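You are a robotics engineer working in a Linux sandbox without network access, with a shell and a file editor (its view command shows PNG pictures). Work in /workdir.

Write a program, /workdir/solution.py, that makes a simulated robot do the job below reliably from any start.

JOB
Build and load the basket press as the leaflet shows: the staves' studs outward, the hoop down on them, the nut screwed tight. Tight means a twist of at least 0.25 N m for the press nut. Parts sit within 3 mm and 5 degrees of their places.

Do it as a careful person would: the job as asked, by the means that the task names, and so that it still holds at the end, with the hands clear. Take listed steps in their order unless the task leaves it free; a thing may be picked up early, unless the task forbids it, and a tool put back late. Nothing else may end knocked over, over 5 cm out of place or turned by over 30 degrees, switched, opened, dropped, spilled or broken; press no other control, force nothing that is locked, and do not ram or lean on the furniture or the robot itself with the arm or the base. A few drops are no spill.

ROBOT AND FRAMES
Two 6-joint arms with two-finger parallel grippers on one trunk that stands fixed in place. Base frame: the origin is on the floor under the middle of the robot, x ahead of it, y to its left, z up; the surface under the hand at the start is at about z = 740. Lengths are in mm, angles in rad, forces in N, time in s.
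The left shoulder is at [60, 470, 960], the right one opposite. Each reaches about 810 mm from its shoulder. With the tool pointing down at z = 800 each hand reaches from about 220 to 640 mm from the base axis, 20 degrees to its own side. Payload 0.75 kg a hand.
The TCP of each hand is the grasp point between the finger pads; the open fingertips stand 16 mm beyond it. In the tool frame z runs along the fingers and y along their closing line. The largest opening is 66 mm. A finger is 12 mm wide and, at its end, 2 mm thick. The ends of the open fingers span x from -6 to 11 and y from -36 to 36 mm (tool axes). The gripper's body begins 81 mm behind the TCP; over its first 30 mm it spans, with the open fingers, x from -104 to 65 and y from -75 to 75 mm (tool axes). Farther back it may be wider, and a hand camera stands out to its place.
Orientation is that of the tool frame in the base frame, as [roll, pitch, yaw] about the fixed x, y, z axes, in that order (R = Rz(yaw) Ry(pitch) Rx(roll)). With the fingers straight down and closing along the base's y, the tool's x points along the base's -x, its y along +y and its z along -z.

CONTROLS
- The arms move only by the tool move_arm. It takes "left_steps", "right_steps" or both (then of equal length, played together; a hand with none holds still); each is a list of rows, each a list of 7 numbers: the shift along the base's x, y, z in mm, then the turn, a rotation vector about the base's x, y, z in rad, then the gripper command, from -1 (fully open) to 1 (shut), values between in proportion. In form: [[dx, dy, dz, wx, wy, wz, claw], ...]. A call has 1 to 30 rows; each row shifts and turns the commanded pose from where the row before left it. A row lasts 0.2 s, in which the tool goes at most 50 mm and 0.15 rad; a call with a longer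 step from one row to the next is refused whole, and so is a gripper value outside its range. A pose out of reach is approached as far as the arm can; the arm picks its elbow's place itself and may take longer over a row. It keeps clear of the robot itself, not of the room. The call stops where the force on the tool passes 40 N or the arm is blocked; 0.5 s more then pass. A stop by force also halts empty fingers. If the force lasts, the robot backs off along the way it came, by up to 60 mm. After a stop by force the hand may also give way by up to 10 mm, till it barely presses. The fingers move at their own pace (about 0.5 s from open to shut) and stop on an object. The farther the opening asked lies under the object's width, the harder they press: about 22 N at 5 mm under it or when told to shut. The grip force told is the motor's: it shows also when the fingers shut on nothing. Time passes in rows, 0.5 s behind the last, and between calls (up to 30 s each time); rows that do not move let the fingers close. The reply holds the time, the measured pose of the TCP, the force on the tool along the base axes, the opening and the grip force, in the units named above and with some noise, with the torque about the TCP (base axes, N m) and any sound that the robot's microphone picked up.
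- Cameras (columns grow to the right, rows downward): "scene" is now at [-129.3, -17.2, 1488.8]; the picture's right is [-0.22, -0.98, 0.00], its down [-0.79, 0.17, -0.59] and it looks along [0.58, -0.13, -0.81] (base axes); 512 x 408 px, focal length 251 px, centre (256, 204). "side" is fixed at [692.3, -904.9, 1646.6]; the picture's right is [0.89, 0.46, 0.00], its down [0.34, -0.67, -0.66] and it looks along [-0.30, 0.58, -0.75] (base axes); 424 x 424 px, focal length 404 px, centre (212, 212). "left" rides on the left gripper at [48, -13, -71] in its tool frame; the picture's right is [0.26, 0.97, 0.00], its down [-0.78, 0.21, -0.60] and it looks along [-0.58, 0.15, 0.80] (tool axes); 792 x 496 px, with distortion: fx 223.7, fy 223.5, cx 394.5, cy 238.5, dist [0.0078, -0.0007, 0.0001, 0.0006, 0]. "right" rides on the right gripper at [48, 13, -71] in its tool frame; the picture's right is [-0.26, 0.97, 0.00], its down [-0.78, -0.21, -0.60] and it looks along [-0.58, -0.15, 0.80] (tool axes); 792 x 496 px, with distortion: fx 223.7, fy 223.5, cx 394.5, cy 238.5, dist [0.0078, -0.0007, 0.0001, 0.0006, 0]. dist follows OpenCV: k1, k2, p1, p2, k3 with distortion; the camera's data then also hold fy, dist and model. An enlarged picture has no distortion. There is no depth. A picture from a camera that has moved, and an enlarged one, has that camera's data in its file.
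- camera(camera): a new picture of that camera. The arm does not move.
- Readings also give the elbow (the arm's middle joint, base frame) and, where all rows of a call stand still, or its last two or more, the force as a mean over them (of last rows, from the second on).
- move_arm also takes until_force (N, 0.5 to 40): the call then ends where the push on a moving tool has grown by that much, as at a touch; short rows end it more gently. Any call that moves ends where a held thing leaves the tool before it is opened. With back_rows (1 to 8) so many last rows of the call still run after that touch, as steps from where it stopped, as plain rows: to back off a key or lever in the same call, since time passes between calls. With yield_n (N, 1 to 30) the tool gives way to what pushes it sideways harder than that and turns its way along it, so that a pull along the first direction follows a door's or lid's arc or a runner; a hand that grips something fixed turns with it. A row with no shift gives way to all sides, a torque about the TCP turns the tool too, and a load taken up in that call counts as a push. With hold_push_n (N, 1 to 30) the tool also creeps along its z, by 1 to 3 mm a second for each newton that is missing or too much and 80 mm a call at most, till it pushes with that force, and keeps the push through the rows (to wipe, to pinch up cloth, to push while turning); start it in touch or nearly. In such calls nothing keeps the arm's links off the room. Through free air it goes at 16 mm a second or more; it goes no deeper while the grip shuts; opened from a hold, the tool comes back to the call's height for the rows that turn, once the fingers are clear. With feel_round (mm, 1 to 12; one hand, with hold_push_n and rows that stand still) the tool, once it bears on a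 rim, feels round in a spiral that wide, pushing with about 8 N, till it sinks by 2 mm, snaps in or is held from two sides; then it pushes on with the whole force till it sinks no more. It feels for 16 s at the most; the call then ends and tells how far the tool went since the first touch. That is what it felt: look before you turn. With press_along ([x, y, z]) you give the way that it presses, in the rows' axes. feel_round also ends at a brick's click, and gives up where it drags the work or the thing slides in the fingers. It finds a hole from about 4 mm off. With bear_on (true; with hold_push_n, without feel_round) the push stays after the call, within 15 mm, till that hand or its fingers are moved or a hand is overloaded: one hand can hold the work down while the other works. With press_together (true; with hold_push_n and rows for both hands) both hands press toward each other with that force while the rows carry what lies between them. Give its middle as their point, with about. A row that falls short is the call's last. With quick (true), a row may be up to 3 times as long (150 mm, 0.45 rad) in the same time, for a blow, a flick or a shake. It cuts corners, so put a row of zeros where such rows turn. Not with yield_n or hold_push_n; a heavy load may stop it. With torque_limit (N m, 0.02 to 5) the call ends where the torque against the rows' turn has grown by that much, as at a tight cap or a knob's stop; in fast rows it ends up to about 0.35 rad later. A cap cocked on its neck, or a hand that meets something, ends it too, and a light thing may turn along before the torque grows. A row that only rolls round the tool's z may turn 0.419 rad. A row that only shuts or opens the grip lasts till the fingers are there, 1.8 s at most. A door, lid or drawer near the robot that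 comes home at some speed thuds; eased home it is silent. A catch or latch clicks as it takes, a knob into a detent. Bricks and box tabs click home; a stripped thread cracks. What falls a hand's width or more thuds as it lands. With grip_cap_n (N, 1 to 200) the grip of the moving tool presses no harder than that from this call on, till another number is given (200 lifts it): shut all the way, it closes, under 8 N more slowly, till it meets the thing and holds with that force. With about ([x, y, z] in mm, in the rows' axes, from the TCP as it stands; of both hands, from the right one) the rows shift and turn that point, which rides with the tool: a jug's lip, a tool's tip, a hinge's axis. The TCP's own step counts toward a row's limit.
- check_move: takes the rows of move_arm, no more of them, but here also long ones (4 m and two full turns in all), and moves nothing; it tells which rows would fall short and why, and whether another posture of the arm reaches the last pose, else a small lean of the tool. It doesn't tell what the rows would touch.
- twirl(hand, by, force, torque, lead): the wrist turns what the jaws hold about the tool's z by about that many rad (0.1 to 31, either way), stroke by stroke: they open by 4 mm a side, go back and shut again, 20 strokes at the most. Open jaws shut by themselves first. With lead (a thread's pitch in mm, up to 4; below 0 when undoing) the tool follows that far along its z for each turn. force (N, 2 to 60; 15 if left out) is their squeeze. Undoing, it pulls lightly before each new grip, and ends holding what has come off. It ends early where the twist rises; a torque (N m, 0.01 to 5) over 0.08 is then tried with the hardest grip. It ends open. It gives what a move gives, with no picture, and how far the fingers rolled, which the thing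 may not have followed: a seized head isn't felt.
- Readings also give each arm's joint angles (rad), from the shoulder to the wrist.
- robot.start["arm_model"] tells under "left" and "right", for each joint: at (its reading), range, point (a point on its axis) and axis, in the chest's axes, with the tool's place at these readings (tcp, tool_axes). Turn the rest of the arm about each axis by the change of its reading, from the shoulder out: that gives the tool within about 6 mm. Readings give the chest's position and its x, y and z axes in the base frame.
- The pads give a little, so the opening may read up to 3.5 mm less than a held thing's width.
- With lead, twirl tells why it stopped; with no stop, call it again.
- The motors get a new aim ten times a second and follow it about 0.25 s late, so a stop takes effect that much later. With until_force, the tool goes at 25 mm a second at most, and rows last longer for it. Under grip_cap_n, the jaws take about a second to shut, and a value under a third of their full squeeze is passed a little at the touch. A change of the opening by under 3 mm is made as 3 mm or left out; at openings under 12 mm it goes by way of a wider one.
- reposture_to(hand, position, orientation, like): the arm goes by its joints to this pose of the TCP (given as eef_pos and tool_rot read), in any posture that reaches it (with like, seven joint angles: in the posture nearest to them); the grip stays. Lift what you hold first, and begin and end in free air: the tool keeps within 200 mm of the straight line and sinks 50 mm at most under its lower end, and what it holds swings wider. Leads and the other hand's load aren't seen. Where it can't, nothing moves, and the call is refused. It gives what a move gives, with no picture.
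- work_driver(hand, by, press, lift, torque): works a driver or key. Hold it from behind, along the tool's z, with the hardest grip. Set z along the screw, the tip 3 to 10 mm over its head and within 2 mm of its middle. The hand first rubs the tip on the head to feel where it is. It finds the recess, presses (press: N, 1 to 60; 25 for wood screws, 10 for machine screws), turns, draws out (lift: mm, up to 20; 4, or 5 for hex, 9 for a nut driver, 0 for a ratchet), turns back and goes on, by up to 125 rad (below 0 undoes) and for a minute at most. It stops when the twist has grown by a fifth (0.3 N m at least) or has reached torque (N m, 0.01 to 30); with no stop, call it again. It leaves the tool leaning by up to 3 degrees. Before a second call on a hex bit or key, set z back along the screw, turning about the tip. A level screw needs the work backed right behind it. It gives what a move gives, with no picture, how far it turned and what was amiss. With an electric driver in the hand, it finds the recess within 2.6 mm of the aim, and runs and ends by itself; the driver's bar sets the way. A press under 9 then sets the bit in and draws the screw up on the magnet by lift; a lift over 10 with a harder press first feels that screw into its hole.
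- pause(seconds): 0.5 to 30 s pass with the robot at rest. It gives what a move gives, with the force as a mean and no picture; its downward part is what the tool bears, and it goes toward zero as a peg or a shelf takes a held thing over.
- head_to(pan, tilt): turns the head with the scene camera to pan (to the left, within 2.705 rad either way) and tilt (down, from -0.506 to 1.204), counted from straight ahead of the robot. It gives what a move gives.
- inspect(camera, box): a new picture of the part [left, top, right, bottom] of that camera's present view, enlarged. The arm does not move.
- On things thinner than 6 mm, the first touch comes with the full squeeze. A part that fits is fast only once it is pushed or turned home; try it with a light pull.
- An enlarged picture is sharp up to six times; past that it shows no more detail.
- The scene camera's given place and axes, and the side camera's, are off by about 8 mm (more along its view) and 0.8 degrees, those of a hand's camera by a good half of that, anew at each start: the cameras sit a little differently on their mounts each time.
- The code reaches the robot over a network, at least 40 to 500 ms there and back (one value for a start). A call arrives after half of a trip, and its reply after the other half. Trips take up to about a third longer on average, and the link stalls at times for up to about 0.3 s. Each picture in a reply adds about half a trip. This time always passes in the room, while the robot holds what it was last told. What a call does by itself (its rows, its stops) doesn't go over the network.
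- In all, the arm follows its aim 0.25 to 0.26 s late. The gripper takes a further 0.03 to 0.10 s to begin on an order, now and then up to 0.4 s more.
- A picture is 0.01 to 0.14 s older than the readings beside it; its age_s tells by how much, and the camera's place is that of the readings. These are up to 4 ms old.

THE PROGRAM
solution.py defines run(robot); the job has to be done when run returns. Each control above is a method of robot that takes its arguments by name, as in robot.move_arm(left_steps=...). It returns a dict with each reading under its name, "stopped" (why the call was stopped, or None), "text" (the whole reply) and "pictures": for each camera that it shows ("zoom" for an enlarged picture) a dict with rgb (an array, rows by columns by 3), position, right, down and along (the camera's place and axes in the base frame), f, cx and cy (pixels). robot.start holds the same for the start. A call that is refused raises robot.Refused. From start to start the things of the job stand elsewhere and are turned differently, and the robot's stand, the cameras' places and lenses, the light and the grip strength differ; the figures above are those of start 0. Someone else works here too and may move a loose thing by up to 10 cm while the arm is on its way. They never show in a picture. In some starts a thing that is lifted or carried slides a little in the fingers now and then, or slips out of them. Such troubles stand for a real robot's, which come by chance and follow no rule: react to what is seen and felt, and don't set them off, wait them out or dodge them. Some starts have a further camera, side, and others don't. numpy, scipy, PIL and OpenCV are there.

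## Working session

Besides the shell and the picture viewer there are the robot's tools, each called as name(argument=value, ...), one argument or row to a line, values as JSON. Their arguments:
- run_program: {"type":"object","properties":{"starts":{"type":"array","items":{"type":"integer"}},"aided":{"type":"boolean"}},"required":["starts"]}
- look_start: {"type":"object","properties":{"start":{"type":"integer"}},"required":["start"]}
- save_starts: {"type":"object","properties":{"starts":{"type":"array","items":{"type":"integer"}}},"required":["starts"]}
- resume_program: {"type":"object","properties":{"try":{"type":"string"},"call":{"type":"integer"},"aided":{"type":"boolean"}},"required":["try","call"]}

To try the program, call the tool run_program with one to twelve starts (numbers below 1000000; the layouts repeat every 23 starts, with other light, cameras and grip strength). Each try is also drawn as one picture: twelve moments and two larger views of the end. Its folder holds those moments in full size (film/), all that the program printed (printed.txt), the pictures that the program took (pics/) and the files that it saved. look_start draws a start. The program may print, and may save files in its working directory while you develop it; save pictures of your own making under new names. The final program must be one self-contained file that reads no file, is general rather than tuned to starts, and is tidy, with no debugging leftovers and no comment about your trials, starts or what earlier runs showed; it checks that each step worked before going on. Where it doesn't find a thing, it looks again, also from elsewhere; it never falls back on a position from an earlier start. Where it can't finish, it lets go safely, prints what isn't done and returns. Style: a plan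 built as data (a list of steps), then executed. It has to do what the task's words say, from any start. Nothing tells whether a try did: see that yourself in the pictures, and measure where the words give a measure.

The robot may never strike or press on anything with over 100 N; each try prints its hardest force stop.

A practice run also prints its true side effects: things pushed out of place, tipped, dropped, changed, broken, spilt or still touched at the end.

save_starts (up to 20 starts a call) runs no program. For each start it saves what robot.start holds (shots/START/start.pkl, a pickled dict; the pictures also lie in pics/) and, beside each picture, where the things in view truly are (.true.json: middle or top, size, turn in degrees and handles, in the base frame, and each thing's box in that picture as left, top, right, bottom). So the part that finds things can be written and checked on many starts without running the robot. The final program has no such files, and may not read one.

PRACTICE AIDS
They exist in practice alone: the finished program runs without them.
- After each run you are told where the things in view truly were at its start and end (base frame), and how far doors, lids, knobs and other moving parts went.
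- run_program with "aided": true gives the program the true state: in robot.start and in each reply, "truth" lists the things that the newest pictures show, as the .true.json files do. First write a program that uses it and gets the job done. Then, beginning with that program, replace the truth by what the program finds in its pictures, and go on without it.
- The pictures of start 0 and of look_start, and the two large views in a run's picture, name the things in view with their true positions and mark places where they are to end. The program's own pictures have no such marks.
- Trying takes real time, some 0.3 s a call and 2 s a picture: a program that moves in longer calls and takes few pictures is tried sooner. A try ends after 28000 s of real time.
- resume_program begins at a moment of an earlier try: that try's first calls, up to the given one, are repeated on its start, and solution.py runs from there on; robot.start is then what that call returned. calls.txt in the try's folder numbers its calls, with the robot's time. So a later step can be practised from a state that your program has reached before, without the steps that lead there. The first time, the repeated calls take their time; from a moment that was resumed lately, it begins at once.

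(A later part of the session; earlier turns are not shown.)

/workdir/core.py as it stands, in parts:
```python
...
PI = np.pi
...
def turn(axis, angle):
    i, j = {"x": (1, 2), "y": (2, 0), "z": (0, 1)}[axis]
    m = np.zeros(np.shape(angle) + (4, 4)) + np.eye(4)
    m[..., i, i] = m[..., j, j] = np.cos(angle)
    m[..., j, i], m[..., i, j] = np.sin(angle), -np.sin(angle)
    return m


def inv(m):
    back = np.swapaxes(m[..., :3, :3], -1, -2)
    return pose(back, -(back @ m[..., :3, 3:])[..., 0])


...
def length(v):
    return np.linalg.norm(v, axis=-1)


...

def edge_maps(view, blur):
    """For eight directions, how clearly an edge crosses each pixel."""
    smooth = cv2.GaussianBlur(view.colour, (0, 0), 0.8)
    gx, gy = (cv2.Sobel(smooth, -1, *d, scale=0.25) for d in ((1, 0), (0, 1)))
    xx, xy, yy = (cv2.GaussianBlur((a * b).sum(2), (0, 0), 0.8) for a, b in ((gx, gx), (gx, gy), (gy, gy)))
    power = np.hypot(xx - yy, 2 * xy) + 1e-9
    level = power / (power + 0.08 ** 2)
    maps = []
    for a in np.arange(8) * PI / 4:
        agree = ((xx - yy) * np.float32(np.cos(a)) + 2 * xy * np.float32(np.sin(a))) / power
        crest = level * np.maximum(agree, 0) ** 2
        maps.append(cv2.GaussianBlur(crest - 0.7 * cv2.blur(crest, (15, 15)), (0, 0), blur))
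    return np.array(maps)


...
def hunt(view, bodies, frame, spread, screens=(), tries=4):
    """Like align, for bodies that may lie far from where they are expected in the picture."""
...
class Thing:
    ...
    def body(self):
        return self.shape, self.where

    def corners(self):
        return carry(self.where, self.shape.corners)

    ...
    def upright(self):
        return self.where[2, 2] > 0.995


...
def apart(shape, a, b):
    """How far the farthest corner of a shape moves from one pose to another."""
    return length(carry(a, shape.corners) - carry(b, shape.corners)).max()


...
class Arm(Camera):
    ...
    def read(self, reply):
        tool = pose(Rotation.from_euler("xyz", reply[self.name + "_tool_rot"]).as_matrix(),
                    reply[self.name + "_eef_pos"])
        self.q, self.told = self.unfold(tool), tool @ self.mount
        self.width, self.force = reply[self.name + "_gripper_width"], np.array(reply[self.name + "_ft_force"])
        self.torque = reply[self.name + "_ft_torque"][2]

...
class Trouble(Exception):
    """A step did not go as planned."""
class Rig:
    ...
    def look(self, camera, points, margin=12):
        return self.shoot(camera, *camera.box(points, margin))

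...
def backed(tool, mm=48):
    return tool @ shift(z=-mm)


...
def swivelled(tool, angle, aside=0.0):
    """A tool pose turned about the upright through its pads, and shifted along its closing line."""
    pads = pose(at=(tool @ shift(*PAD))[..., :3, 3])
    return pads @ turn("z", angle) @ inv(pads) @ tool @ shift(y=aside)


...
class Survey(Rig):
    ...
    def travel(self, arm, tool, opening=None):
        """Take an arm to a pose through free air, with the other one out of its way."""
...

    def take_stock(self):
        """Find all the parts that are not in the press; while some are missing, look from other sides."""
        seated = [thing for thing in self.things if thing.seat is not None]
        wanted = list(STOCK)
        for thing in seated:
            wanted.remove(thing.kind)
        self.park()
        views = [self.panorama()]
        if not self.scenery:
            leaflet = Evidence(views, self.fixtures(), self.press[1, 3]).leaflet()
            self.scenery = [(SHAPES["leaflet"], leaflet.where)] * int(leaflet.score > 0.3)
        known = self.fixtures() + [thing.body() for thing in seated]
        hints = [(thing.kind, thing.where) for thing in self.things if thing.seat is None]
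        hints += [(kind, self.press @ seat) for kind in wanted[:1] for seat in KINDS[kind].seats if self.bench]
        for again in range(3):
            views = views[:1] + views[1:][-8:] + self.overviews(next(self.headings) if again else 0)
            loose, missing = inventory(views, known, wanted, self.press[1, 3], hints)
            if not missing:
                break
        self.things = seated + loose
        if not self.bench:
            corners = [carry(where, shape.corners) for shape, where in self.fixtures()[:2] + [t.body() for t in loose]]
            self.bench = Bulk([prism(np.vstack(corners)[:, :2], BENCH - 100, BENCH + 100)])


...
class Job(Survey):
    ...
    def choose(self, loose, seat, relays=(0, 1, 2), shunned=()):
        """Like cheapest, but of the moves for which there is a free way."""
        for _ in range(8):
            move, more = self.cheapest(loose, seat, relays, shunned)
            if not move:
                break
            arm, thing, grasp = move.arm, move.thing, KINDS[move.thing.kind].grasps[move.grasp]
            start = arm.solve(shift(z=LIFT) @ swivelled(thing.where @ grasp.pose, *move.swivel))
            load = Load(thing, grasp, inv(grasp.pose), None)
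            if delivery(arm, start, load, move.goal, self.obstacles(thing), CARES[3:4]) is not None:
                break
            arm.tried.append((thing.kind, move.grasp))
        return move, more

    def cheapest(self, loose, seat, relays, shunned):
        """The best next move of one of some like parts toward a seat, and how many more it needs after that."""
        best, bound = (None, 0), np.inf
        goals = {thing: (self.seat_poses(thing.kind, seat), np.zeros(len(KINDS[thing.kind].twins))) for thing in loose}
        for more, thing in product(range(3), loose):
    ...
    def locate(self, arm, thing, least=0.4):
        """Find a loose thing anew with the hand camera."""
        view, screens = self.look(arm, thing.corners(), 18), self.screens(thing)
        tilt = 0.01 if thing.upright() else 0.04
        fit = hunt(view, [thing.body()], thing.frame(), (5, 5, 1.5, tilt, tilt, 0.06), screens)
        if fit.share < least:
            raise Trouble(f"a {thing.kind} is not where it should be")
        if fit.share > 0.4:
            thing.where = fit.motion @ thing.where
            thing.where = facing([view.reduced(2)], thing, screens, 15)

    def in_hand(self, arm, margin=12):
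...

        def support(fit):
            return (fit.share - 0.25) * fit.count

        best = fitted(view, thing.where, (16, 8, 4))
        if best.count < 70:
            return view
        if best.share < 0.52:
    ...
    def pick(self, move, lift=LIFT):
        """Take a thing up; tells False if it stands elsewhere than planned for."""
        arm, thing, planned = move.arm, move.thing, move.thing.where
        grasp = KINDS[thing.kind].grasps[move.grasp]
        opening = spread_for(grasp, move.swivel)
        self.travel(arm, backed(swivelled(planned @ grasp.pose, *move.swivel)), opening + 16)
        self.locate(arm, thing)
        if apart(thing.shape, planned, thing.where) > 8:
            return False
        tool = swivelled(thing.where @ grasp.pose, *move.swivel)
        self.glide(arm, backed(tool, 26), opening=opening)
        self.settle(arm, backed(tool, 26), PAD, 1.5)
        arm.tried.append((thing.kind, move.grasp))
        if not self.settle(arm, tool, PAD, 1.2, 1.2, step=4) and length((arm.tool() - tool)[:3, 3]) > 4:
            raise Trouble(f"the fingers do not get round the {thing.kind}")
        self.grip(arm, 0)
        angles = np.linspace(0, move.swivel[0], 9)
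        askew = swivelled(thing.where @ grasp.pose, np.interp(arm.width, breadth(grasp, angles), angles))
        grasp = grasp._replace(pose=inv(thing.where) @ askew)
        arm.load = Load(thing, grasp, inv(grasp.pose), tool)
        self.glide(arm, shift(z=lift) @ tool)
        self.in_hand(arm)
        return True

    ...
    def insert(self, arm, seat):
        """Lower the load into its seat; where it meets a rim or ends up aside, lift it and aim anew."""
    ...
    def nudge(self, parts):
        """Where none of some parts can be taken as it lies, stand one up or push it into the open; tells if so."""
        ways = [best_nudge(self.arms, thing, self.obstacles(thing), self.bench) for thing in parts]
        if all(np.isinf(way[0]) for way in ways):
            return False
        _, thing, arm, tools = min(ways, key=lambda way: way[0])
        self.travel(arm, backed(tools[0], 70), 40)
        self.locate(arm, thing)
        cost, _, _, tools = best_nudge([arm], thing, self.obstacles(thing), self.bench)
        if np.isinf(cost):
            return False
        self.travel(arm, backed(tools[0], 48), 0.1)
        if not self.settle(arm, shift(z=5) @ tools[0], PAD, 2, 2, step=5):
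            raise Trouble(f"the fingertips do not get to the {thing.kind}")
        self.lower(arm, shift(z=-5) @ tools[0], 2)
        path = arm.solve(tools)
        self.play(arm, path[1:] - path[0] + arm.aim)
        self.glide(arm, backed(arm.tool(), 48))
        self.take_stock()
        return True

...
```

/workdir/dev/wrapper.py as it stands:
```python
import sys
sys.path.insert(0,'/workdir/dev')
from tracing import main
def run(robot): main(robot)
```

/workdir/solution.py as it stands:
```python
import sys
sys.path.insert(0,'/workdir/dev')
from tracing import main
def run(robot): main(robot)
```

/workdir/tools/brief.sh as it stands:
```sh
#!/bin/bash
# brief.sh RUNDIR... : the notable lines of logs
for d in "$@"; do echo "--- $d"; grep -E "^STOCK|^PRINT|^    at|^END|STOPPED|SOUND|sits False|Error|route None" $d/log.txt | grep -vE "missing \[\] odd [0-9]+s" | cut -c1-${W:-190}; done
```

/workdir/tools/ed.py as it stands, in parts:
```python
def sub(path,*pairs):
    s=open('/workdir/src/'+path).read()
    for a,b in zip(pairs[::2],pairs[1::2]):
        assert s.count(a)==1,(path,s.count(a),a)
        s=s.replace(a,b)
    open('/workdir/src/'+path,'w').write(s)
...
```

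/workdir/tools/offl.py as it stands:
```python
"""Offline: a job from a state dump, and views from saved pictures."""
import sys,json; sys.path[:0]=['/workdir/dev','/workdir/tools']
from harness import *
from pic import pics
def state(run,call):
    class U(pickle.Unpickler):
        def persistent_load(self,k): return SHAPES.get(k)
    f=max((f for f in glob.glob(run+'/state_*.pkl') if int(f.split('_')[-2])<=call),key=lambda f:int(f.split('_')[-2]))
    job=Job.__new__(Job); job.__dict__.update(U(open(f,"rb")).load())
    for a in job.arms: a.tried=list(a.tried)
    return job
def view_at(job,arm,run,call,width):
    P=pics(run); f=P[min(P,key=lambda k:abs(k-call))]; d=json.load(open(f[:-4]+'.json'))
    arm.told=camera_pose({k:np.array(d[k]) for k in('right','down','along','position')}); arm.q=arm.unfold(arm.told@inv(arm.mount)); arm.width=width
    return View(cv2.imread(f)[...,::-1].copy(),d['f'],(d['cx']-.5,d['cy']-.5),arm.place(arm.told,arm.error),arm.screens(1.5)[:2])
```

```bash
cd /workdir; cat src/5_arms.py src/6_rig.py
```

```text
# ---------------------------------------------------------------- the robot's cameras and arms

WIDEST = 66.0
JOINT_LOW = np.array([-2.0, -1.6, 0.42, -2.2, 0.2, -3.0])
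JOINT_HIGH = np.array([2.0, 1.205, 2.9, 2.2, 2.12, 3.0])
DECK = Bulk([cuboid(-240, 177, -608, 608, 770, 835)])
FINGER = Bulk([[(x, y, z) for x0, x1, y0, y1, z in ((-0.5, 10, 0, 2.2, 16), (-17, 21, 5.8, 26.5, -38))
                for x in (x0, x1) for y in (y0, y1)], cuboid(-23, 25, 6, 26.5, -82, -38)])
PALM = Bulk([cuboid(-36, 32, -75, 75, -112, -81), cuboid(-112, -55, -23, 23, -140, -92),
             cuboid(-60, 30, -28, 28, -228, -112)])
FOREARM = Bulk([cuboid(-32, 32, -48, 48, 140, 325), cuboid(-25, 25, -32, 32, -25, 140)])
UPPER_ARM = Bulk([cuboid(-22, 22, -40, 40, 0, 240), cuboid(-25, 85, -52, 52, 240, 330)])
SKIN = np.array([(x, y, z) for z in (16, 10, 3, -5, -13, -21, -29, -38, -48, -58, -70)
                 for x in np.linspace(np.interp(-z, (-16, 58), (-0.5, -23)), np.interp(-z, (-16, 50), (10, 24)), 5)
                 for y in (np.interp(-z, (-16, 58), (0, 7)), np.interp(-z, (-16, 38), (2.2, 26.5)))])
HAND_BALLS = np.array([(x, y, -97, 17) for x in (-20, 16) for y in range(-60, 61, 15)]
                      + [(-82, 0, -116, 31), (-48, 0, -122, 18), (40, 0, -95, 14)]
                      + [(0, 0, z, 33) for z in (-130, -155, -180, -205)])
ARM_BALLS = np.array([(0, 0, z, 50 if z > 140 else 35) for z in range(20, 301, 28)])


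def fingers(tool, opening, margin):
    return [(FINGER, tool @ np.diag([1.0, side, 1, 1]) @ shift(y=opening / 2), margin) for side in (1, -1)]


def camera_pose(picture):
    u, _, vt = np.linalg.svd(np.array([picture[key] for key in ("right", "down", "along")]).T)
    return pose(u @ vt, picture["position"])


def burden(q):
    """How heavily the arm's weight bears on each joint, about 1 at the most."""
    upper, fore, hand = np.moveaxis(np.sin(np.cumsum(q[..., [1, 2, 4]], -1) + (0.2, 0, 0)), -1, 0)
    return np.stack(np.broadcast_arrays(0, upper + 0.6 * fore, fore, 0, hand, 0), -1)


class Lag:
    """How far an arm's readings come to rest from their aim: a linear model that is learnt from its moves.

    Its unknowns are the aim's own error (shift and turn), a part that holds only nearby, and each
    joint's sag, friction, and friction under load.
    """

    usual = np.array([(0, 0, 0, 0, 0, 0), (0, 0, 0, 0, 0, 0), (0, 19, 6, 0, 5, 0),
                      (2.2, 2.8, 4, 3.3, 3.5, 3.3), (0, 10, 3, 0, 0, 0)]).ravel() / 1000
    spread = np.array([(3000, 3000, 4000, 8, 8, 8), (1.5, 2, 2, 1.5, 2, 1), (0, 4, 3, 0, 4, 0),
                       (1, 2, 2, 1.5, 2, 1), (0, 3, 1, 0, 1, 0)]).ravel() / 1000
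    scatter = np.array([1.5, 2.5, 3, 2.5, 3, 2.5]) / 1000

    def __init__(self, arm):
        self.arm, self.values, self.covariance = arm, self.usual.copy(), np.diag(self.spread ** 2)

    def terms(self, q, way):
        tool, steps = self.arm.chain(q)[2], np.eye(6) * 1e-4
        nudged = self.arm.unfold(np.vstack([twist(steps[:3]) @ tool, tool @ twist(steps[3:])]))
        slopes = (nudged - self.arm.unfold(tool)).T * 1e4
        return np.hstack([slopes, np.eye(6), *map(np.diag, (burden(q), -way * np.ones(6), -way * np.abs(burden(q))))])

    def at(self, q, way):
        """The lags at these readings, for joints that come rising (way 1) or falling (-1)."""
        return self.terms(q, way) @ self.values

    def forget(self, part, share):
        """Give up a share of what is known of six of the unknowns."""
        kept = np.where(np.arange(30) // 6 == part, np.sqrt(1 - share), 1)
        self.values = self.usual + kept * (self.values - self.usual)
        self.covariance = np.outer(kept, kept) * self.covariance + np.diag((1 - kept ** 2) * self.spread ** 2)

    def learn(self, moved, most):
        """Note the lags after a move through free air, unless the tool ended over some mm from where it should."""
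        arm, way = self.arm, np.sign(moved) * (np.abs(moved) > 0.004)
        self.forget(0, 0.002)
        self.forget(1, min(1, 0.03 + 2 * length(moved[:5])))
        terms = self.terms(arm.q, way)
        miss = arm.q - arm.aim - terms @ self.values
        if length((arm.tool(arm.q - miss * np.abs(way)) - arm.tool())[:3, 3]) < most:
            noise = np.diag(self.scatter ** 2 + (way == 0) * (self.at(arm.q, 1) - self.at(arm.q, 0)) ** 2)
            gain = np.linalg.solve(terms @ self.covariance @ terms.T + noise, terms @ self.covariance).T
            self.values, self.covariance = self.values + gain @ miss, self.covariance - gain @ terms @ self.covariance
            tool, error = arm.chain(arm.aim)[2], self.values[:6]
            arm.aim = arm.unfold(shift(*error[:3]) @ tool @ twist([0, 0, 0, *error[3:]]))
            self.values[:6] = 0


class Camera:
    """A camera whose told place is off by errors that are estimated from pictures."""

    spread = np.array([8, 8, 12, 0.014, 0.014, 0.014])

    def __init__(self, name, start):
        self.name, picture = name, start["pictures"][name]
        self.told = camera_pose(picture)
        self.size = np.array(picture["rgb"].shape[1::-1])
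        self.f, self.centre = picture["f"], np.array([picture["cx"], picture["cy"]])
        self.error = np.zeros(len(self.spread))

    def place(self, told, error):
        return told @ twist(error)

    def box(self, points, margin):
        """The part of the picture that shows the points with a margin in mm."""
        local = carry(inv(self.place(self.told, self.error)), points)
        depth = np.maximum(local[:, 2:], 20)
        low, high = (self.f * (local[:, :2] + side * margin) / depth + self.centre for side in (-1, 1))
        return np.clip(low.min(0), 0, self.size), np.clip(high.max(0), 0, self.size)


class Arm(Camera):
    """An arm with its hand camera. Its errors: base twist, joint offsets, sag, and the camera's mount."""

    spread = np.array([5, 5, 4, 0.003, 0.003, 0.003] + [0.03] * 6 + [0.006] * 3 + [3, 3, 3, 0.007, 0.007, 0.007])

    def __init__(self, name, start):
        super().__init__(name, start)
        self.side = 1 if name == "left" else -1
        self.shoulder = shift(60, 470 * self.side, 960)
        self.mount = np.eye(4)
        self.read(start)
        self.mount = inv(self.told) @ camera_pose(start["pictures"][name])
        self.read(start)
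        self.lag = Lag(self)
        self.aim, self.opening = self.q - self.lag.at(self.q, 0), WIDEST
        self.load, self.tried = None, []
        self.home = shift(260, 400 if name == "left" else -520, 1120) @ DOWN

    def read(self, reply):
        tool = pose(Rotation.from_euler("xyz", reply[self.name + "_tool_rot"]).as_matrix(),
                    reply[self.name + "_eef_pos"])
        self.q, self.told = self.unfold(tool), tool @ self.mount
        self.width, self.force = reply[self.name + "_gripper_width"], np.array(reply[self.name + "_ft_force"])
        self.torque = reply[self.name + "_ft_torque"][2]

    def chain(self, q):
        """The frames of upper arm, forearm and tool for joint angles, without errors."""
        q = np.moveaxis(q, -1, 0)
        upper = self.shoulder @ turn("z", q[0]) @ turn("y", q[1])
        fore = upper @ shift(59.55, 0, 300) @ turn("y", q[2]) @ turn("z", q[3])
        return upper, fore, fore @ shift(z=300) @ turn("y", q[4]) @ turn("z", q[5]) @ shift(z=199.8)

    def unfold(self, tool):
        """The joint angles for tool poses, without errors; the elbow is straight if they are too far."""
        wrist = tool[..., :3, 3] - 199.8 * tool[..., :3, 2] - self.shoulder[:3, 3]
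        upper, crank = np.hypot(59.55, 300), np.arctan2(59.55, 300)
        bend = np.arccos(np.clip((length(wrist) ** 2 - upper ** 2 - 300 ** 2) / (600 * upper), -1, 1))
        q1 = np.arctan2(wrist[..., 1], wrist[..., 0])
        q2 = (np.arctan2(length(wrist[..., :2]), wrist[..., 2]) - crank
              - np.arctan2(300 * np.sin(bend), upper + 300 * np.cos(bend)))
        rest = inv(turn("z", q1) @ turn("y", q2 + bend + crank)) @ tool
        return np.stack([q1, q2, bend + crank, np.arctan2(rest[..., 1, 2], rest[..., 0, 2]),
                         np.arccos(np.clip(rest[..., 2, 2], -1, 1)),
                         np.arctan2(rest[..., 2, 1], -rest[..., 2, 0])], -1)

    @staticmethod
    def offsets(q, error):
        """How far the joints truly stand from their readings."""
        return error[6:12] + burden(q) * (0, error[12], error[13], 0, error[14], 0)

    def links(self, q, error=None):
        error = self.error if error is None else error
        base = self.shoulder @ twist(error[:6]) @ inv(self.shoulder)
        return [base @ frame for frame in self.chain(q + self.offsets(q, error))]

    def tool(self, q=None):
        """Where the tool truly is at these readings, or now."""
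        return self.links(self.q if q is None else q)[2]

    def solve(self, tool):
        """The readings at which the tool truly has these poses."""
        q = self.unfold(self.shoulder @ inv(self.shoulder @ twist(self.error[:6])) @ tool)
        return q - self.offsets(q - self.error[6:12], self.error)

    def lens(self):
        """The hand camera's true pose in the tool frame."""
        return twist(self.error[15:]) @ self.mount

    def place(self, told, error):
        return self.links(self.unfold(told @ inv(self.mount)), error)[2] @ twist(error[15:]) @ self.mount

    def screens(self, margin):
        """The parts of this arm, as things that hide what lies behind them."""
        upper, fore, tool = self.links(self.q)
        return fingers(tool, self.width, margin) + [(PALM, tool, margin), (FOREARM, fore, margin + 5),
                                                    (UPPER_ARM, upper, margin + 5)]

    def hand(self):
        """Balls (x, y, z, radius in the tool frame) that stand for the hand's body and its camera."""
        return np.vstack([HAND_BALLS, (*carry(self.lens(), (0, 0, -8)), 15)])

    def balls(self, q, opening):
        """Balls that stand for the hand and forearm: their middles for each row of readings, and radii."""
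        _, fore, tool = self.links(q)
        skin, hand = SKIN + (0, opening / 2, 0), self.hand()
        middles = [carry(tool, skin), carry(tool, skin * (1, -1, 1)), carry(tool, hand[:, :3]),
                   carry(fore, ARM_BALLS[:, :3])]
        return np.concatenate(middles, 1), np.r_[np.zeros(2 * len(SKIN)), hand[:, 3], ARM_BALLS[:, 3]]

    def aim_for(self, q):
        """The aim that should bring the readings to q; a joint that is about there keeps the lag it has."""
        way = q - self.q
        kept = np.clip(self.q - self.aim, self.lag.at(self.q, 1), self.lag.at(self.q, -1))
        return q - kept - np.clip(np.abs(way) / 0.003, 0, 1) * (self.lag.at(q, np.sign(way)) - kept)


def within_reach(q):
    """How far (rad) the joints are from their limits; negative if they are past them."""
    return np.minimum(q - JOINT_LOW, JOINT_HIGH - q).min(-1)


Sighting = namedtuple("Sighting", "camera told mark seen weights")


class Calibration:
    """Estimates the cameras' and arms' errors, and where the fixed things are, from sightings of those."""

    def __init__(self, cameras):
        self.cameras, self.marks, self.sightings = cameras, {}, []

    def add(self, camera, told, view, mark, fit):
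        seen = inv(view.camera) @ fit.motion @ self.marks[mark]
        lever = np.array([untwist(inv(seen) @ twist(step) @ seen) for step in np.diag([0.4] * 3 + [0.0015] * 3)])
        covariance = 2 * fit.covariance + lever.T @ lever + np.diag([0.1] * 3 + [0.002] * 3) ** 2
        self.sightings.append(Sighting(camera, told, mark, seen, np.linalg.inv(np.linalg.cholesky(covariance))))

    def adjust(self):
        spread = np.concatenate([camera.spread for camera in self.cameras] + [(200, 200, 1)] * len(self.marks))
        cuts = np.cumsum([len(camera.spread) for camera in self.cameras])
        groups = [[np.array(column) for column in zip(*[(s.told, list(self.marks).index(s.mark), inv(s.seen), s.weights)
                                                        for s in self.sightings if s.camera is camera])]
                  for camera in self.cameras]

        def unpack(x):
            *errors, moves = np.split(x * spread, cuts)
            dx, dy, spin = moves.reshape(-1, 3).T
            return errors, np.array(list(self.marks.values())) @ shift(dx, dy) @ turn("z", spin)

        def misses(x):
            errors, marks = unpack(x)
            found = [x]
            for camera, error, group in zip(self.cameras, errors, groups):
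                if group:
                    told, mark, unseen, weights = group
                    found.append((weights @ untwist(unseen @ inv(camera.place(told, error)) @ marks[mark])[..., None]))
            return np.concatenate(found, axis=None)

        first = np.concatenate([camera.error for camera in self.cameras] + [np.zeros(3 * len(self.marks))]) / spread
        best = least_squares(misses, first, loss="soft_l1", f_scale=1.5, ftol=1e-4, max_nfev=25)
        errors, marks = unpack(best.x)
        for camera, error in zip(self.cameras, errors):
            camera.error = error
        self.marks = dict(zip(self.marks, marks))
        self.residual = best.fun[len(spread):].reshape(-1, 6)


class Trouble(Exception):
    """A step did not go as planned."""


class Rig:
    """The robot: its moves, in calibrated terms, and its pictures."""

    def __init__(self, robot):
        self.robot = robot
        self.scene = Camera("scene", robot.start)
        self.right, self.left = self.arms = [Arm(name, robot.start) for name in ("right", "left")]
        self.calibration = Calibration([self.scene, *self.arms])

    def play(self, arm, aims, opening=None, **options):
        """Send a list of joint aims as rows; tells why the arm was stopped, if it was."""
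        arm.opening = arm.opening if opening is None else min(opening, WIDEST)
        first = untwist(inv(arm.chain(arm.aim)[2]) @ arm.chain(aims[0])[2])
        count = 2 + int(max(length(first[:3]) / 30, length(first[3:]) / 0.13))
        aims = [*np.linspace(arm.aim, aims[0], count), *aims[1:]]
        tools = arm.chain(np.array(aims))[2]
        rows = np.c_[np.diff(tools[:, :3, 3], axis=0), untwist(tools[1:] @ inv(tools[:-1]))[:, 3:],
                     np.full(len(aims) - 1, 1 - 2 * arm.opening / WIDEST)]
        for first in range(0, len(rows), 30):
            reply = self.robot.move_arm(**{arm.name + "_steps": rows[first:first + 30].tolist()}, **options)
            arm.read(reply)
            if reply["stopped"]:
                arm.aim = arm.q
                arm.lag.forget(0, 0.5)
                return reply["stopped"]
        arm.aim = aims[-1]
        return None

    def sweep(self, arm, stops, opening=None):
        """Go by the joints through a list of readings, easing into each."""
        aims, before = [arm.aim], arm.q
        for q in stops:
            goal = q - arm.lag.at(q, np.sign(q - before))
            tools = arm.chain(np.linspace(aims[-1], goal, 9))[2]
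            steps = untwist(inv(tools[:-1]) @ tools[1:])
            count = int(12 * max(length(steps[:, :3]).max() / 42, length(steps[:, 3:]).max() / 0.135)) + 2
            ease = np.arange(1, count + 1)[:, None] / count
            aims += list(aims[-1] + (goal - aims[-1]) * ease ** 2 * (3 - 2 * ease))
            way, before = q - before, q
        stopped = self.play(arm, aims[1:] + aims[-1:], opening)
        if stopped:
            raise Trouble(f"the {arm.name} arm was stopped on its way: {stopped}")
        arm.lag.learn(way, 60)

    def glide(self, arm, tool, step=8.0, free=True, opening=None, **options):
        """Move the tool in a straight line; free tells that it is to touch nothing."""
        start, before = arm.tool(), arm.q
        whole = untwist(inv(start) @ tool)
        count = int(max(length(whole[:3]) / step, length(whole[3:]) / (0.012 * step))) + 1
        path = arm.solve(start @ twist(whole * np.arange(1, count + 1)[:, None] / count))
        aims = path + arm.aim_for(path[-1]) - path[-1]
        stopped = self.play(arm, [*aims, aims[-1]], opening, **options)
        if free and not stopped:
            arm.lag.learn(path[-1] - before, 6)
        return stopped

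    def settle(self, arm, tool, point, sideways, upright=2.0, step=8.0):
        """Bring a point of the tool to within some mm of where it is in that pose; tells if it got there."""
        for left in range(5, -1, -1):
            miss = carry(arm.tool(), point) - carry(tool, point)
            if length(miss[:2]) < sideways and abs(miss[2]) < upright:
                return True
            if left:
                self.glide(arm, tool, step)
        return False

    def lower(self, arm, tool, stage=6):
        """Go down to a pose in stages of some mm, till the hand is there or is held up."""
        for height in [*np.arange(arm.tool()[2, 3] - tool[2, 3] - stage, 0, -stage), -2]:
            goal = shift(z=height) @ tool
            if self.glide(arm, goal, step=3, free=False) or arm.tool()[2, 3] > goal[2, 3] + 1.5 + stage / 2:
                return

    def relax(self, arm):
        """Stop pressing on what the hand touches."""
        self.play(arm, [arm.q - arm.lag.at(arm.q, 0)])

    def grip(self, arm, opening):
        self.play(arm, [arm.aim], opening)

    def shoot(self, camera, low, high):
        """An enlarged picture of a box in a camera's view."""
        zoom = np.clip((camera.size / np.maximum(high - low, 1)).min(), 1, 6)
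        half = camera.size / zoom / 2
        middle = np.clip((low + high) / 2, half, camera.size - half)
        box = np.r_[middle - half, middle + half].round().astype(int).tolist()
        picture = self.robot.inspect(camera=camera.name, box=box)["pictures"]["zoom"]
        camera.told = camera_pose(picture)
        screens = [(DECK, SAME, 3)]
        for arm in self.arms:
            screens += arm.screens(1.5)[:2] if arm is camera else arm.screens(6)
        return View(picture["rgb"], picture["f"], (picture["cx"] - 0.5, picture["cy"] - 0.5),
                    camera.place(camera.told, camera.error), screens)

    def look(self, camera, points, margin=12):
        return self.shoot(camera, *camera.box(points, margin))

    def mosaic(self, camera, low, zoom, columns, rows):
        """A view that is joined from enlarged tiles."""
        tile = camera.size / zoom
        tiles = [[self.shoot(camera, low + tile * (i, j), low + tile * (i + 1, j + 1)) for i in range(columns)]
                 for j in range(rows)]
        first = tiles[0][0]
        return View(np.vstack([np.hstack([view.rgb for view in row]) for row in tiles]),
                    first.f, first.centre, first.camera, first.screens)

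    def panorama(self):
        """The whole bench as the head camera sees it."""
        low, high = self.scene.box(cuboid(170, 800, -850, 520, BENCH, BENCH + 110), 0)
        tile = self.scene.size / 4
        counts = np.ceil((high - low) / tile).astype(int)
        low = np.clip((low + high - counts * tile) / 2, 0, self.scene.size - counts * tile).round()
        return self.mosaic(self.scene, low, 4, *counts)
```

```bash
cd /workdir; cat > /tmp/e.py <<'EOF'
import sys; sys.path.insert(0,'/workdir/tools')
from ed import *
sub('9_job.py','''        """Find a loose thing anew with the hand camera."""
        view, screens = self.look(arm, thing.corners(), 18), self.screens(thing)
        tilt = 0.01 if thing.upright() else 0.04
        fit = hunt(view, [thing.body()], thing.frame(), (5, 5, 1.5, tilt, tilt, 0.06), screens)
        if fit.share < least:
            raise Trouble(f"a {thing.kind} is not where it should be")
        if fit.share > 0.4:
            thing.where = fit.motion @ thing.where
''','''        """Find a thing anew with the hand camera; a loose one may also stand turned."""
        view, screens, frame = self.look(arm, thing.corners(), 18), self.screens(thing), thing.frame()
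        tilt = 0.01 if thing.upright() else 0.04
        guesses = frame @ turn("z", np.arange(24 if thing.seat is None else 1) * PI / 12) @ inv(frame) @ thing.where
        fits = [hunt(view, [(thing.shape, guess)], frame, (5, 5, 1.5, tilt, tilt, 0.06), screens) for guess in guesses]
        best = max(range(len(fits)), key=lambda k: support(fits[k]))
        best = best if fits[best].share > max(0.5, fits[0].share + 0.08) else 0
        if fits[best].share < least:
            raise Trouble(f"a {thing.kind} is not where it should be")
        if fits[best].share > 0.4:
            thing.where = fits[best].motion @ guesses[best]
''','''        def support(fit):
            return (fit.share - 0.25) * fit.count

''','','''        self.travel(arm, backed(swivelled(planned @ grasp.pose, *move.swivel)), opening + 16)
        self.locate(arm, thing)
        if apart(thing.shape, planned, thing.where) > 8:
            return False
''','''        arm.tried.append((thing.kind, move.grasp))
        self.travel(arm, backed(swivelled(planned @ grasp.pose, *move.swivel)), opening + 16)
        self.locate(arm, thing)
        if apart(thing.shape, planned, thing.where) > 8:
            arm.tried.pop()
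            return False
''','''PAD, 1.5)
        arm.tried.append((thing.kind, move.grasp))
''','''PAD, 1.5)
''','''                        self.take_stock()
                getattr''','''                        self.take_stock(turned=tries > 1)
                getattr''')
sub('8_survey.py','''    def take_stock(self):
        """Find all the parts that are not in the press; while some are missing, look from other sides."""''','''    def take_stock(self, turned=False):
        """Find all the parts that are not in the press; look from other sides if turned, or while some are missing."""''',
'if again else 0','if again or turned else 0')
sub('3_views.py','''def edge_maps(view, blur):''','''def support(fit):
    """How much of a picture speaks for a fit, beyond chance."""
    return (fit.share - 0.25) * fit.count


def edge_maps(view, blur):''')
EOF
python3 /tmp/e.py; tools/build.sh; awk 'length>120' core.py
cat > /tmp/replay.py <<'EOF'
import sys,re; sys.path.insert(0,'/workdir/tools')
from offl import *
for run in sys.argv[1:]:
    L=open(run+'/log.txt').read().split('\n'); out=[]
    for i,l in enumerate(L):
        if not l.startswith('=='): continue
        m=next((re.match(r'\s+(\d+) locate (\d\.\d+)',x) for x in L[i+1:i+3] if ' locate ' in x),None)
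        if not m: continue
        p=l.split(); n=int(p[1]); call=int(m[1]); job=state(run,n); arm=getattr(job,p[4]); at=np.array(re.search(r'from \[(.*?)\]',l)[1].split(),float)
        t=min((t for t in job.things if t.kind==p[2]),key=lambda t:length(t.where[:3,3]-at))
        if length(t.where[:3,3]-at)>2: continue
        w=float(re.search(r' w ([\d.]+)',l)[1])
        view=view_at(job,arm,run,call,min(66,w+28)); screens=job.screens(t); frame=t.frame(); tilt=.01 if t.upright() else .04
        G=frame@turn('z',np.arange(24)*PI/12)@inv(frame)@t.where
        F=[hunt(view,[(t.shape,g)],frame,(5,5,1.5,tilt,tilt,.06),screens) for g in G]
        b=max(range(24),key=lambda k:support(F[k])); sw=F[b].share>max(.5,F[0].share+.08)
        far=[k for k in range(24) if apart(t.shape,F[k].motion@G[k],F[0].motion@G[0])>10]; o=max(far,key=lambda k:support(F[k]))
        out.append('%s %.2f/%.2f%s'%(t.kind[:3],F[0].share,F[o].share,' SWITCH %d %.2f call %d'%(b,F[b].share,call) if sw else ''))
    print(run,'; '.join(out),flush=True)
EOF
(OMP_NUM_THREADS=1 python3 /tmp/replay.py runs/060_start144 runs/060_start146 runs/055_start14[23] > /tmp/r1.txt 2>&1 &  OMP_NUM_THREADS=1 python3 /tmp/replay.py runs/060_start147 runs/060_start148 runs/055_start145 runs/051_start136 > /tmp/r2.txt 2>&1; wait); cat /tmp/r1.txt /tmp/r2.txt
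```

```text
runs/060_start144 sta 0.83/0.60; par 0.89/0.52; par 0.67/0.43; sta 0.80/0.53; sta 0.85/0.53; sta 0.86/0.61; sta 0.75/0.50; sta 0.75/0.51; sta 0.75/0.56; sta 0.80/0.56; sta 0.74/0.62; sta 0.81/0.80; sta 0.85/0.49; sta 0.77/0.69; sta 0.72/0.55; sta 0.84/0.55; hoo 0.82/0.84; boa 0.76/0.21; boa 0.78/0.22; blo 0.85/0.84; blo 0.30/0.40; blo 0.83/0.83; nut 0.63/0.63
runs/060_start146 sta 0.73/0.62; sta 0.71/0.58; par 0.63/0.33; par 0.64/0.43; sta 0.82/0.65; sta 0.82/0.41; sta 0.71/0.49; sta 0.81/0.62; sta 0.34/0.58 SWITCH 11 0.58 call 312; sta 0.36/0.60 SWITCH 11 0.60 call 356; sta 0.39/0.60 SWITCH 10 0.60 call 400; sta 0.35/0.60 SWITCH 12 0.60 call 444; sta 0.36/0.59 SWITCH 10 0.59 call 488; sta 0.36/0.59 SWITCH 10 0.59 call 532; sta 0.36/0.58 SWITCH 11 0.58 call 576; sta 0.36/0.58 SWITCH 10 0.58 call 620; sta 0.35/0.59 SWITCH 11 0.59 call 664; sta 0.37/0.60 SWITCH 10 0.60 call 708
Traceback (most recent call last):
  File "/tmp/replay.py", line 4, in <module>
    L=open(run+'/log.txt').read().split('\n'); out=[]
      ~~~~^^^^^^^^^^^^^^^^
FileNotFoundError: [Errno 2] No such file or directory: 'runs/055_start14[23]/log.txt'
runs/060_start147 sta 0.79/0.52; par 0.79/0.41; par 0.67/0.32; par 0.66/0.32; sta 0.74/0.54; sta 0.76/0.71; sta 0.77/0.53; sta 0.71/0.46; sta 0.74/0.57; sta 0.70/0.52; sta 0.80/0.34; sta 0.75/0.49; sta 0.73/0.53; sta 0.74/0.55; sta 0.81/0.63; sta 0.81/0.44; sta 0.76/0.63; hoo 0.83/0.81; boa 0.68/0.25; boa 0.78/0.26; blo 0.78/0.78; blo 0.83/0.83; nut 0.61/0.61
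runs/060_start148 sta 0.70/0.47; sta 0.80/0.59; par 0.67/0.35; par 0.71/0.37; par 0.72/0.41; sta 0.67/0.33; sta 0.79/0.48; sta 0.75/0.46; sta 0.77/0.52; sta 0.67/0.45; sta 0.83/0.51; sta 0.83/0.53; sta 0.79/0.35; sta 0.81/0.48; sta 0.84/0.37; sta 0.86/0.52; sta 0.78/0.69; sta 0.76/0.52; hoo 0.87/0.81; hoo 0.85/0.88; hoo 0.84/0.83; boa 0.76/0.23; boa 0.70/0.36; blo 0.74/0.75; blo 0.70/0.70; nut 0.64/0.64
Traceback (most recent call last):
  File "/tmp/replay.py", line 4, in <module>
    L=open(run+'/log.txt').read().split('\n'); out=[]
      ~~~~^^^^^^^^^^^^^^^^
FileNotFoundError: [Errno 2] No such file or directory: 'runs/055_start145/log.txt'
```

```bash
cd /workdir; tools/brief.sh runs/060_start144 runs/060_start147 runs/060_start148; grep -E "twist" runs/060_start144/log.txt | tail -22; grep -B12 -A8 "cannot be brought" runs/060_start147/log.txt | cut -c1-200
```

```text
--- runs/060_start144
PRINT Trouble: a block is not where it should be
    at locate < pick < carry_out < fill < attempt
STOCK 2 9 views missing [] odd block[ 546. -568.  740.]~block[ 36.  57.   0.   0.   0. 179.] 45s
   STOPPED 787 stopped in row 4 (right hand): the torque grew by the amount asked; the commanded pose is now the measured one
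PRINT The press is built and the nut is tight.
END 809 calls t=1583 real 1017
--- runs/060_start147
      route None 0.6s
      route None 0.8s
      route None 0.4s
      route None 0.5s
      route None 0.5s
      route None 2.1s
PRINT Trouble: the stave cannot be brought to its place
    at deliver < carry_out < fill < attempt
STOCK 2 9 views missing [] odd stave[ 343. -503.  739.]~block[ -7. 117.  -1.  -0.  -0. -85.] 76s
   STOPPED 798 stopped in row 3 (right hand): the torque grew by the amount asked; the commanded pose is now the measured one
PRINT The press is built and the nut is tight.
END 807 calls t=1732 real 1143
--- runs/060_start148
   STOPPED 503 stopped in row 5 (right hand): the held thing left the tool; the commanded pose is now the measured one
PRINT Trouble: the right arm was stopped on its way: stopped in row 5 (right hand): the held thing left the tool; the commanded pose is now the measured one
    at sweep < deliver < carry_out < fill < attempt
STOCK 2 9 views missing [] odd hoop[ 506. -384.  740.]~hoop[-13.   3.   0.   0.  -0. 180.] 61s
   STOPPED 556 stopped in row 5 (right hand): the held thing left the tool; the commanded pose is now the measured one
PRINT Trouble: the hoop has left the fingers
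    at in_hand < pick < carry_out < fill < attempt
STOCK 3 9 views missing [] odd hoop[ 507. -382.  740.]~hoop[-16.   3.   0.   0.   0. 179.] 58s
   STOPPED 869 stopped in row 29 (right hand): the torque grew by the amount asked; the commanded pose is now the measured one
PRINT The press is built and the nut is tight.
END 880 calls t=1961 real 1289
      twist 746 q6 0.464 aim 0.464 T 0.07 z 937.1 F [ 1.5 -1.5 -4.7]
      twist 756 q6 0.458 aim 0.459 T 0.07 z 935.8 F [-1.3 -0.4  1.5]
      twist 766 q6 0.446 aim 0.447 T 0.06 z 933.9 F [ 2.1  0.9 -0.2]
      twist 775 q6 0.432 aim 0.436 T 0.10 z 934.2 F [2.3 2.3 1. ]
      twist 787 q6 -2.395 aim -2.395 T 0.03 z 932.2 F [2.  0.3 1.1]
      twist 788 q6 -2.396 aim -2.380 T 0.13 z 932.2 F [-0.2 -1.5 -0.3]
      twist 789 q6 -2.396 aim -2.365 T 0.18 z 932.2 F [-0.2 -1.1  0.6]
      twist 790 q6 -2.385 aim -2.350 T 0.32 z 932.1 F [2.1 1.  3.1]
      twist 791 q6 -2.380 aim -2.335 T 0.33 z 932.1 F [ 0.2 -0.6 -0.9]
      twist 792 q6 -2.366 aim -2.320 T 0.37 z 932.1 F [-0.8 -0.8  0.3]
      twist 793 q6 -2.346 aim -2.305 T 0.35 z 932.1 F [-0.4 -0.5  1. ]
      twist 794 q6 -2.334 aim -2.290 T 0.31 z 932.1 F [-1.  -1.5  1.4]
      twist 795 q6 -2.319 aim -2.275 T 0.34 z 932.3 F [0.2 0.7 1. ]
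      twist 796 q6 -2.307 aim -2.260 T 0.33 z 932.3 F [1.4 0.3 1.1]
      twist 797 q6 -2.283 aim -2.245 T 0.34 z 932.3 F [0.5 0.5 1.1]
      twist 798 q6 -2.265 aim -2.230 T 0.29 z 932.3 F [1.7 1.2 3.1]
      twist 799 q6 -2.244 aim -2.215 T 0.25 z 932.1 F [-0.2 -1.4  1.1]
      twist 800 q6 -2.235 aim -2.200 T 0.25 z 932.2 F [-1.1 -0.2 -2. ]
      twist 801 q6 -2.226 aim -2.185 T 0.34 z 932.2 F [-1.3 -1.1 -1. ]
      twist 802 q6 -2.220 aim -2.170 T 0.40 z 932.2 F [-2.9 -1.9 -0.7]
      twist 803 q6 -2.209 aim -2.155 T 0.46 z 932.2 F [0.9 0.5 0.1]
      twist 804 q6 -2.200 aim -2.140 T 0.52 z 932.2 F [-1.4 -2.6 -2.9]
      off [ 0.3 -0.2  0.   0.1 -0.1 -0.1] held [-1.   1.1 -0.2  0.8  1.1  0.5] w 36.2 F [ 0.7 -0.8  4.6]
   175 confirm 0.67/581 [-0.1 -0.5 -0.  -0.  -0.1  0. ] | 0.66/212 [-0.2 -0.3 -0.3  0.1 -0.6 -0.7]
      sits True [ 0.3 -0.2  0.   0.   0.  -0.7]
## 175 fill stave 7 t=433
      route None 0.4s
      route None 0.5s
      route None 0.5s
== 175 stave 7 right from [ 341. -500.  740.] to [ 517. -116.  790.] more 0 cost 2.1 w 10 pad [ 0.  0. 92.] lean 45 swivel 0.00 0 7.4s
   177 locate 0.74/200 [-0.7  0.6  0.  -0.8  0.2  0.4]
      grip 180 w 8.8 F [-0.1  1.3  1.6]
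   182 in_hand 0.63/122 [ 2.7  0.  -0.8  1.7  2.   2.2]
      route None 2.1s
PRINT Trouble: the stave cannot be brought to its place
    at deliver < carry_out < fill < attempt
STOCK 2 9 views missing [] odd stave[ 343. -503.  739.]~block[ -7. 117.  -1.  -0.  -0. -85.] 76s
== 226 stave 7 right from [ 343. -503.  739.] to [ 517. -116.  790.] more 0 cost 2.2 w 10 pad [ 0.  0. 92.] lean 45 swivel 0.00 0 3.9s
   230 locate 0.76/244 [-1.7  0.2 -0.6 -0.3  0.2 -0.5]
      grip 233 w 8.8 F [0.7 0.7 2.8]
   235 in_hand 0.77/183 [-0.8 -0.2 -0.1 -0.3 -0.2  0.1]
   237 gauge 0.84/182 [ 0.9 -0.6 -0.1 -0.3  1.2  0.1] | 0.62/367 [ 0.4  0.2  0.   0.   0.1 -0. ]
      off [-4.8 -0.9 39.9 -0.   1.4 -0.1] held [-1.8 -0.1  0.1  0.3  1.   0.1] w 8.8 F [ 6.9  8.3 -0.2]
```

```bash
cd /workdir; sed -n '/fill hoop/,/fill board/p' runs/060_start148/log.txt | cut -c1-200; for s in 144 147; do sed -n '/fill hoop/,/fill board/p' runs/060_start$s/log.txt | cut -c1-200; done; sed -n '495,505p;550,558p' runs/060_start148/calls.txt | cut -c1-200; grep -c . runs/060_start148/log.txt; grep -h "held" runs/060_start148/log.txt | awk -F'held' '{print $2}' | cut -c1-40 | awk 'NR%4==0' | head -40
```

```text
## 494 fill hoop 0 t=1110
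== 494 hoop 0 right from [ 501. -396.  740.] to [ 429. -149.  864.] more 0 cost 0.8 w 28.8 pad [-77.   0.  15.] lean 1 swivel 0.00 0 0.9s
   497 locate 0.86/217 [-0.1 -0.7 -0.2 -0.   0.1 -0.1]
      grip 500 w 28.4 F [-2.6  0.2  2. ]
   502 in_hand 0.84/230 [ 0.  -0.6 -0.9  0.1 -0.2 -0.2]
   STOPPED 503 stopped in row 5 (right hand): the held thing left the tool; the commanded pose is now the measured one
PRINT Trouble: the right arm was stopped on its way: stopped in row 5 (right hand): the held thing left the tool; the commanded pose is now the measured one
    at sweep < deliver < carry_out < fill < attempt
STOCK 2 9 views missing [] odd hoop[ 506. -384.  740.]~hoop[-13.   3.   0.   0.  -0. 180.] 61s
== 547 hoop 0 right from [ 506. -384.  740.] to [ 429. -149.  864.] more 0 cost 0.8 w 28.8 pad [77.  0. 15.] lean 1 swivel 0.00 0 1.6s
   551 locate 0.85/219 [-0.3 -0.9 -0.1 -0.   0.2 -0. ]
      grip 555 w 28.6 F [-3.4 -2.4  0.4]
   STOPPED 556 stopped in row 5 (right hand): the held thing left the tool; the commanded pose is now the measured one
PRINT Trouble: the hoop has left the fingers
    at in_hand < pick < carry_out < fill < attempt
STOCK 3 9 views missing [] odd hoop[ 507. -382.  740.]~hoop[-16.   3.   0.   0.   0. 179.] 58s
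== 600 hoop 0 right from [ 507. -382.  740.] to [ 429. -149.  864.] more 0 cost 1.0 w 28.8 pad [77.  0. 15.] lean 15 swivel 0.00 0 1.4s
   604 locate 0.85/218 [-0.6 -0.7 -0.3 -0.  -0.1  0.1]
      grip 607 w 28.4 F [2.2 0.7 4.7]
   609 in_hand 0.85/234 [ 0.5 -0.6 -0.1 -0.2  0.3  0. ]
   612 gauge 0.87/232 [-0.4 -0.4  0.2 -0.  -0.2  0. ] | 0.76/1006 [ 0.4  0.3 -0.3 -0.1  0.   0.1]
      off [ 1.6 -0.9 49.1 -0.2 -0.6  0.1] held [-0.3  0.2 -0.1  0.1 -0.  -0. ] w 28.6 F [ 4.   2.1 -2.3]
   618 gauge 0.86/226 [-0.3 -0.1 -0.1 -0.1 -0.1  0. ] | 0.76/930 [ 0.4 -0.1 -0.2 -0.1  0.1  0.1]
      off [ 0.4 -0.6 23.8 -0.2 -0.3  0.1] held [-0.1 -0.1 -0.   0.  -0.1 -0. ] w 28.6 F [0.2 0.6 0.7]
   623 confirm 0.68/1292 [ 0.5  0.1 -0.4 -0.1  0.   0.2] | 0.80/243 [ 0.6 -1.   0.9 -0.4 -0.4  0. ]
      sits True [ 0.6 -1.   0.   0.   0.   0. ]
## 623 fill board 1 t=1389
## 476 fill hoop 0 t=915
== 476 hoop 0 right from [ 510. -323.  740.] to [ 431. -150.  864.] more 0 cost 1.1 w 28.8 pad [77.  0. 15.] lean 1 swivel 0.00 0 1.6s
   479 locate 0.83/229 [ 0.4 -1.   0.  -0.3 -0.  -0. ]
      grip 482 w 28.6 F [ 0.7 -0.4  5. ]
   484 in_hand 0.88/206 [ 0.6  0.   0.5 -0.1  0.  -0.1]
   487 gauge 0.86/207 [ 0.7  0.1 -0.3  0.2 -0.   0.2] | 0.70/1305 [ 0.3 -0.1 -0.5  0.  -0.   0.1]
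      off [ 2.2  0.1 50.9  0.1 -0.2 -0.1] held [-0.  -1.1 -0.5 -0.  -0.2 -0.2] w 28.6 F [-4.6 -5.1 -3.3]
   490 gauge 0.86/175 [-0.3  0.1  0.1  0.  -0.1 -0. ] | 0.67/1018 [0.  0.1 0.3 0.1 0.  0.1]
      off [-0.8 -0.  22.3  0.3  0.2 -0. ] held [-0.1 -1.  -0.4  0.1 -0.   0. ] w 28.6 F [-0.1  0.9 -0.8]
   495 confirm 0.61/1374 [-0.1 -0.  -0.1 -0.1 -0.   0.1] | 0.80/200 [-0.6 -0.1  1.   0.5 -0.2 -0.1]
      sits True [-0.5 -0.   0.   0.   0.  -0.1]
## 495 fill board 1 t=951
## 534 fill hoop 0 t=1134
== 534 hoop 0 right from [ 541. -396.  740.] to [ 476. -156.  864.] more 0 cost 0.8 w 28.8 pad [-77.   0.  15.] lean 1 swivel 0.00 0 1.5s
   536 locate 0.83/224 [-0.4  0.8 -0.8 -0.   0.4 -0.1]
      grip 541 w 28.4 F [-4.2 -0.4  2.1]
   543 in_hand 0.79/233 [ 0.5 -0.3 -0.6  0.3  0.1  0. ]
   545 gauge 0.77/237 [-0.5 -0.2  0.2  0.2 -0.2  0.1] | 0.65/1138 [ 0.4  0.1 -0.2  0.   0.1  0.2]
      off [-0.8  1.2 50.   0.2  0.3 -0.2] held [ 0.3 -0.   0.7  0.1 -0.2 -0.1] w 28.4 F [-3.4 -2.3 -2.1]
   550 gauge 0.78/229 [ 0.1  0.1 -0.   0.1  0.1  0.2] | 0.68/975 [0.3 0.1 0.1 0.  0.  0.1]
      off [-0.9 -0.2 23.  -0.1  0.1 -0. ] held [-0.  -0.3  0.6 -0.  -0.1 -0.2] w 28.4 F [ 0.5  0.4 -1.2]
   555 confirm 0.64/1285 [ 0.3  0.2  0.  -0.   0.1  0.1] | 0.77/241 [-0.9 -0.4  0.4  0.   0.1  0.2]
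      sits True [-0.9 -0.4  0.   0.   0.   0.2]
## 555 fill board 1 t=1170
495 1118.2 s move_arm
496 1119.9 s move_arm
497 1120.1 s inspect
498 1121.9 s move_arm
499 1124.3 s move_arm
500 1125.4 s move_arm
501 1127.2 s move_arm
502 1127.4 s inspect
503 1129.7 s move_arm
504 1130.6 s move_arm
505 1131.8 s move_arm
550 1238.1 s move_arm
551 1238.3 s inspect
552 1240.2 s move_arm
553 1242.5 s move_arm
554 1243.6 s move_arm
555 1244.8 s move_arm
556 1246.7 s move_arm
557 1247.6 s move_arm
558 1248.8 s move_arm
368
 [-1.3 -0.3 -0.9 -0.5  1.3 -0.4] w 36.2 
 [-0.7 -0.6 -2.1 -0.  -0.1 -0.3] w 8.9 F
 [ 1.8 -1.3 -1.3 -0.6 -0.4  0. ] w 8.9 F
 [ 2.2 -0.2  0.8 -0.1 -0.5 -0.2] w 8.9 F
 [ 0.4  0.2  0.6  0.1 -0.3 -0.2] w 8.9 F
 [ 2.  -0.2  1.9 -0.1 -0.7  0. ] w 8.9 F
 [ 0.5  0.5  1.5  0.3 -0.3 -0.2] w 8.9 F
 thing left the tool; the commanded pose
 [ 0.2 -0.7  0.4  0.6  0.1 -0.1] w 12.7 
 [ 0.9 -0.8  0.  -0.9 -2.3 -0.2] w 13.0 
 [ 0.7 -0.8  0.1 -0.7 -1.  -0.2] w 13.0 
 [ 0.1  0.2 -0.2  1.6 -0.5 -0.7] w 12.7 
 [-0.3  0.3  0.1 -0.1  0.1  0.3] w 24.8 
 [ 0.6 -0.2  0.2 -0.  -1.1 -2.6] w 25.4 
```

```bash
cd /workdir; OMP_NUM_THREADS=1 python3 tools/smoke.py runs/028_start99 99 2>&1 | tail -3; cp core.py dev/core_v7.py; cp dev/wrapper.py solution.py; df -h /workdir | tail -1
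```

```text
    self.take_stock(turned=tries > 1)
    ~~~~~~~~~~~~~~~^^^^^^^^^^^^^^^^^^
TypeError: <lambda>() got an unexpected keyword argument 'turned'
/dev/vda        252G   17G   65G  21% /
```

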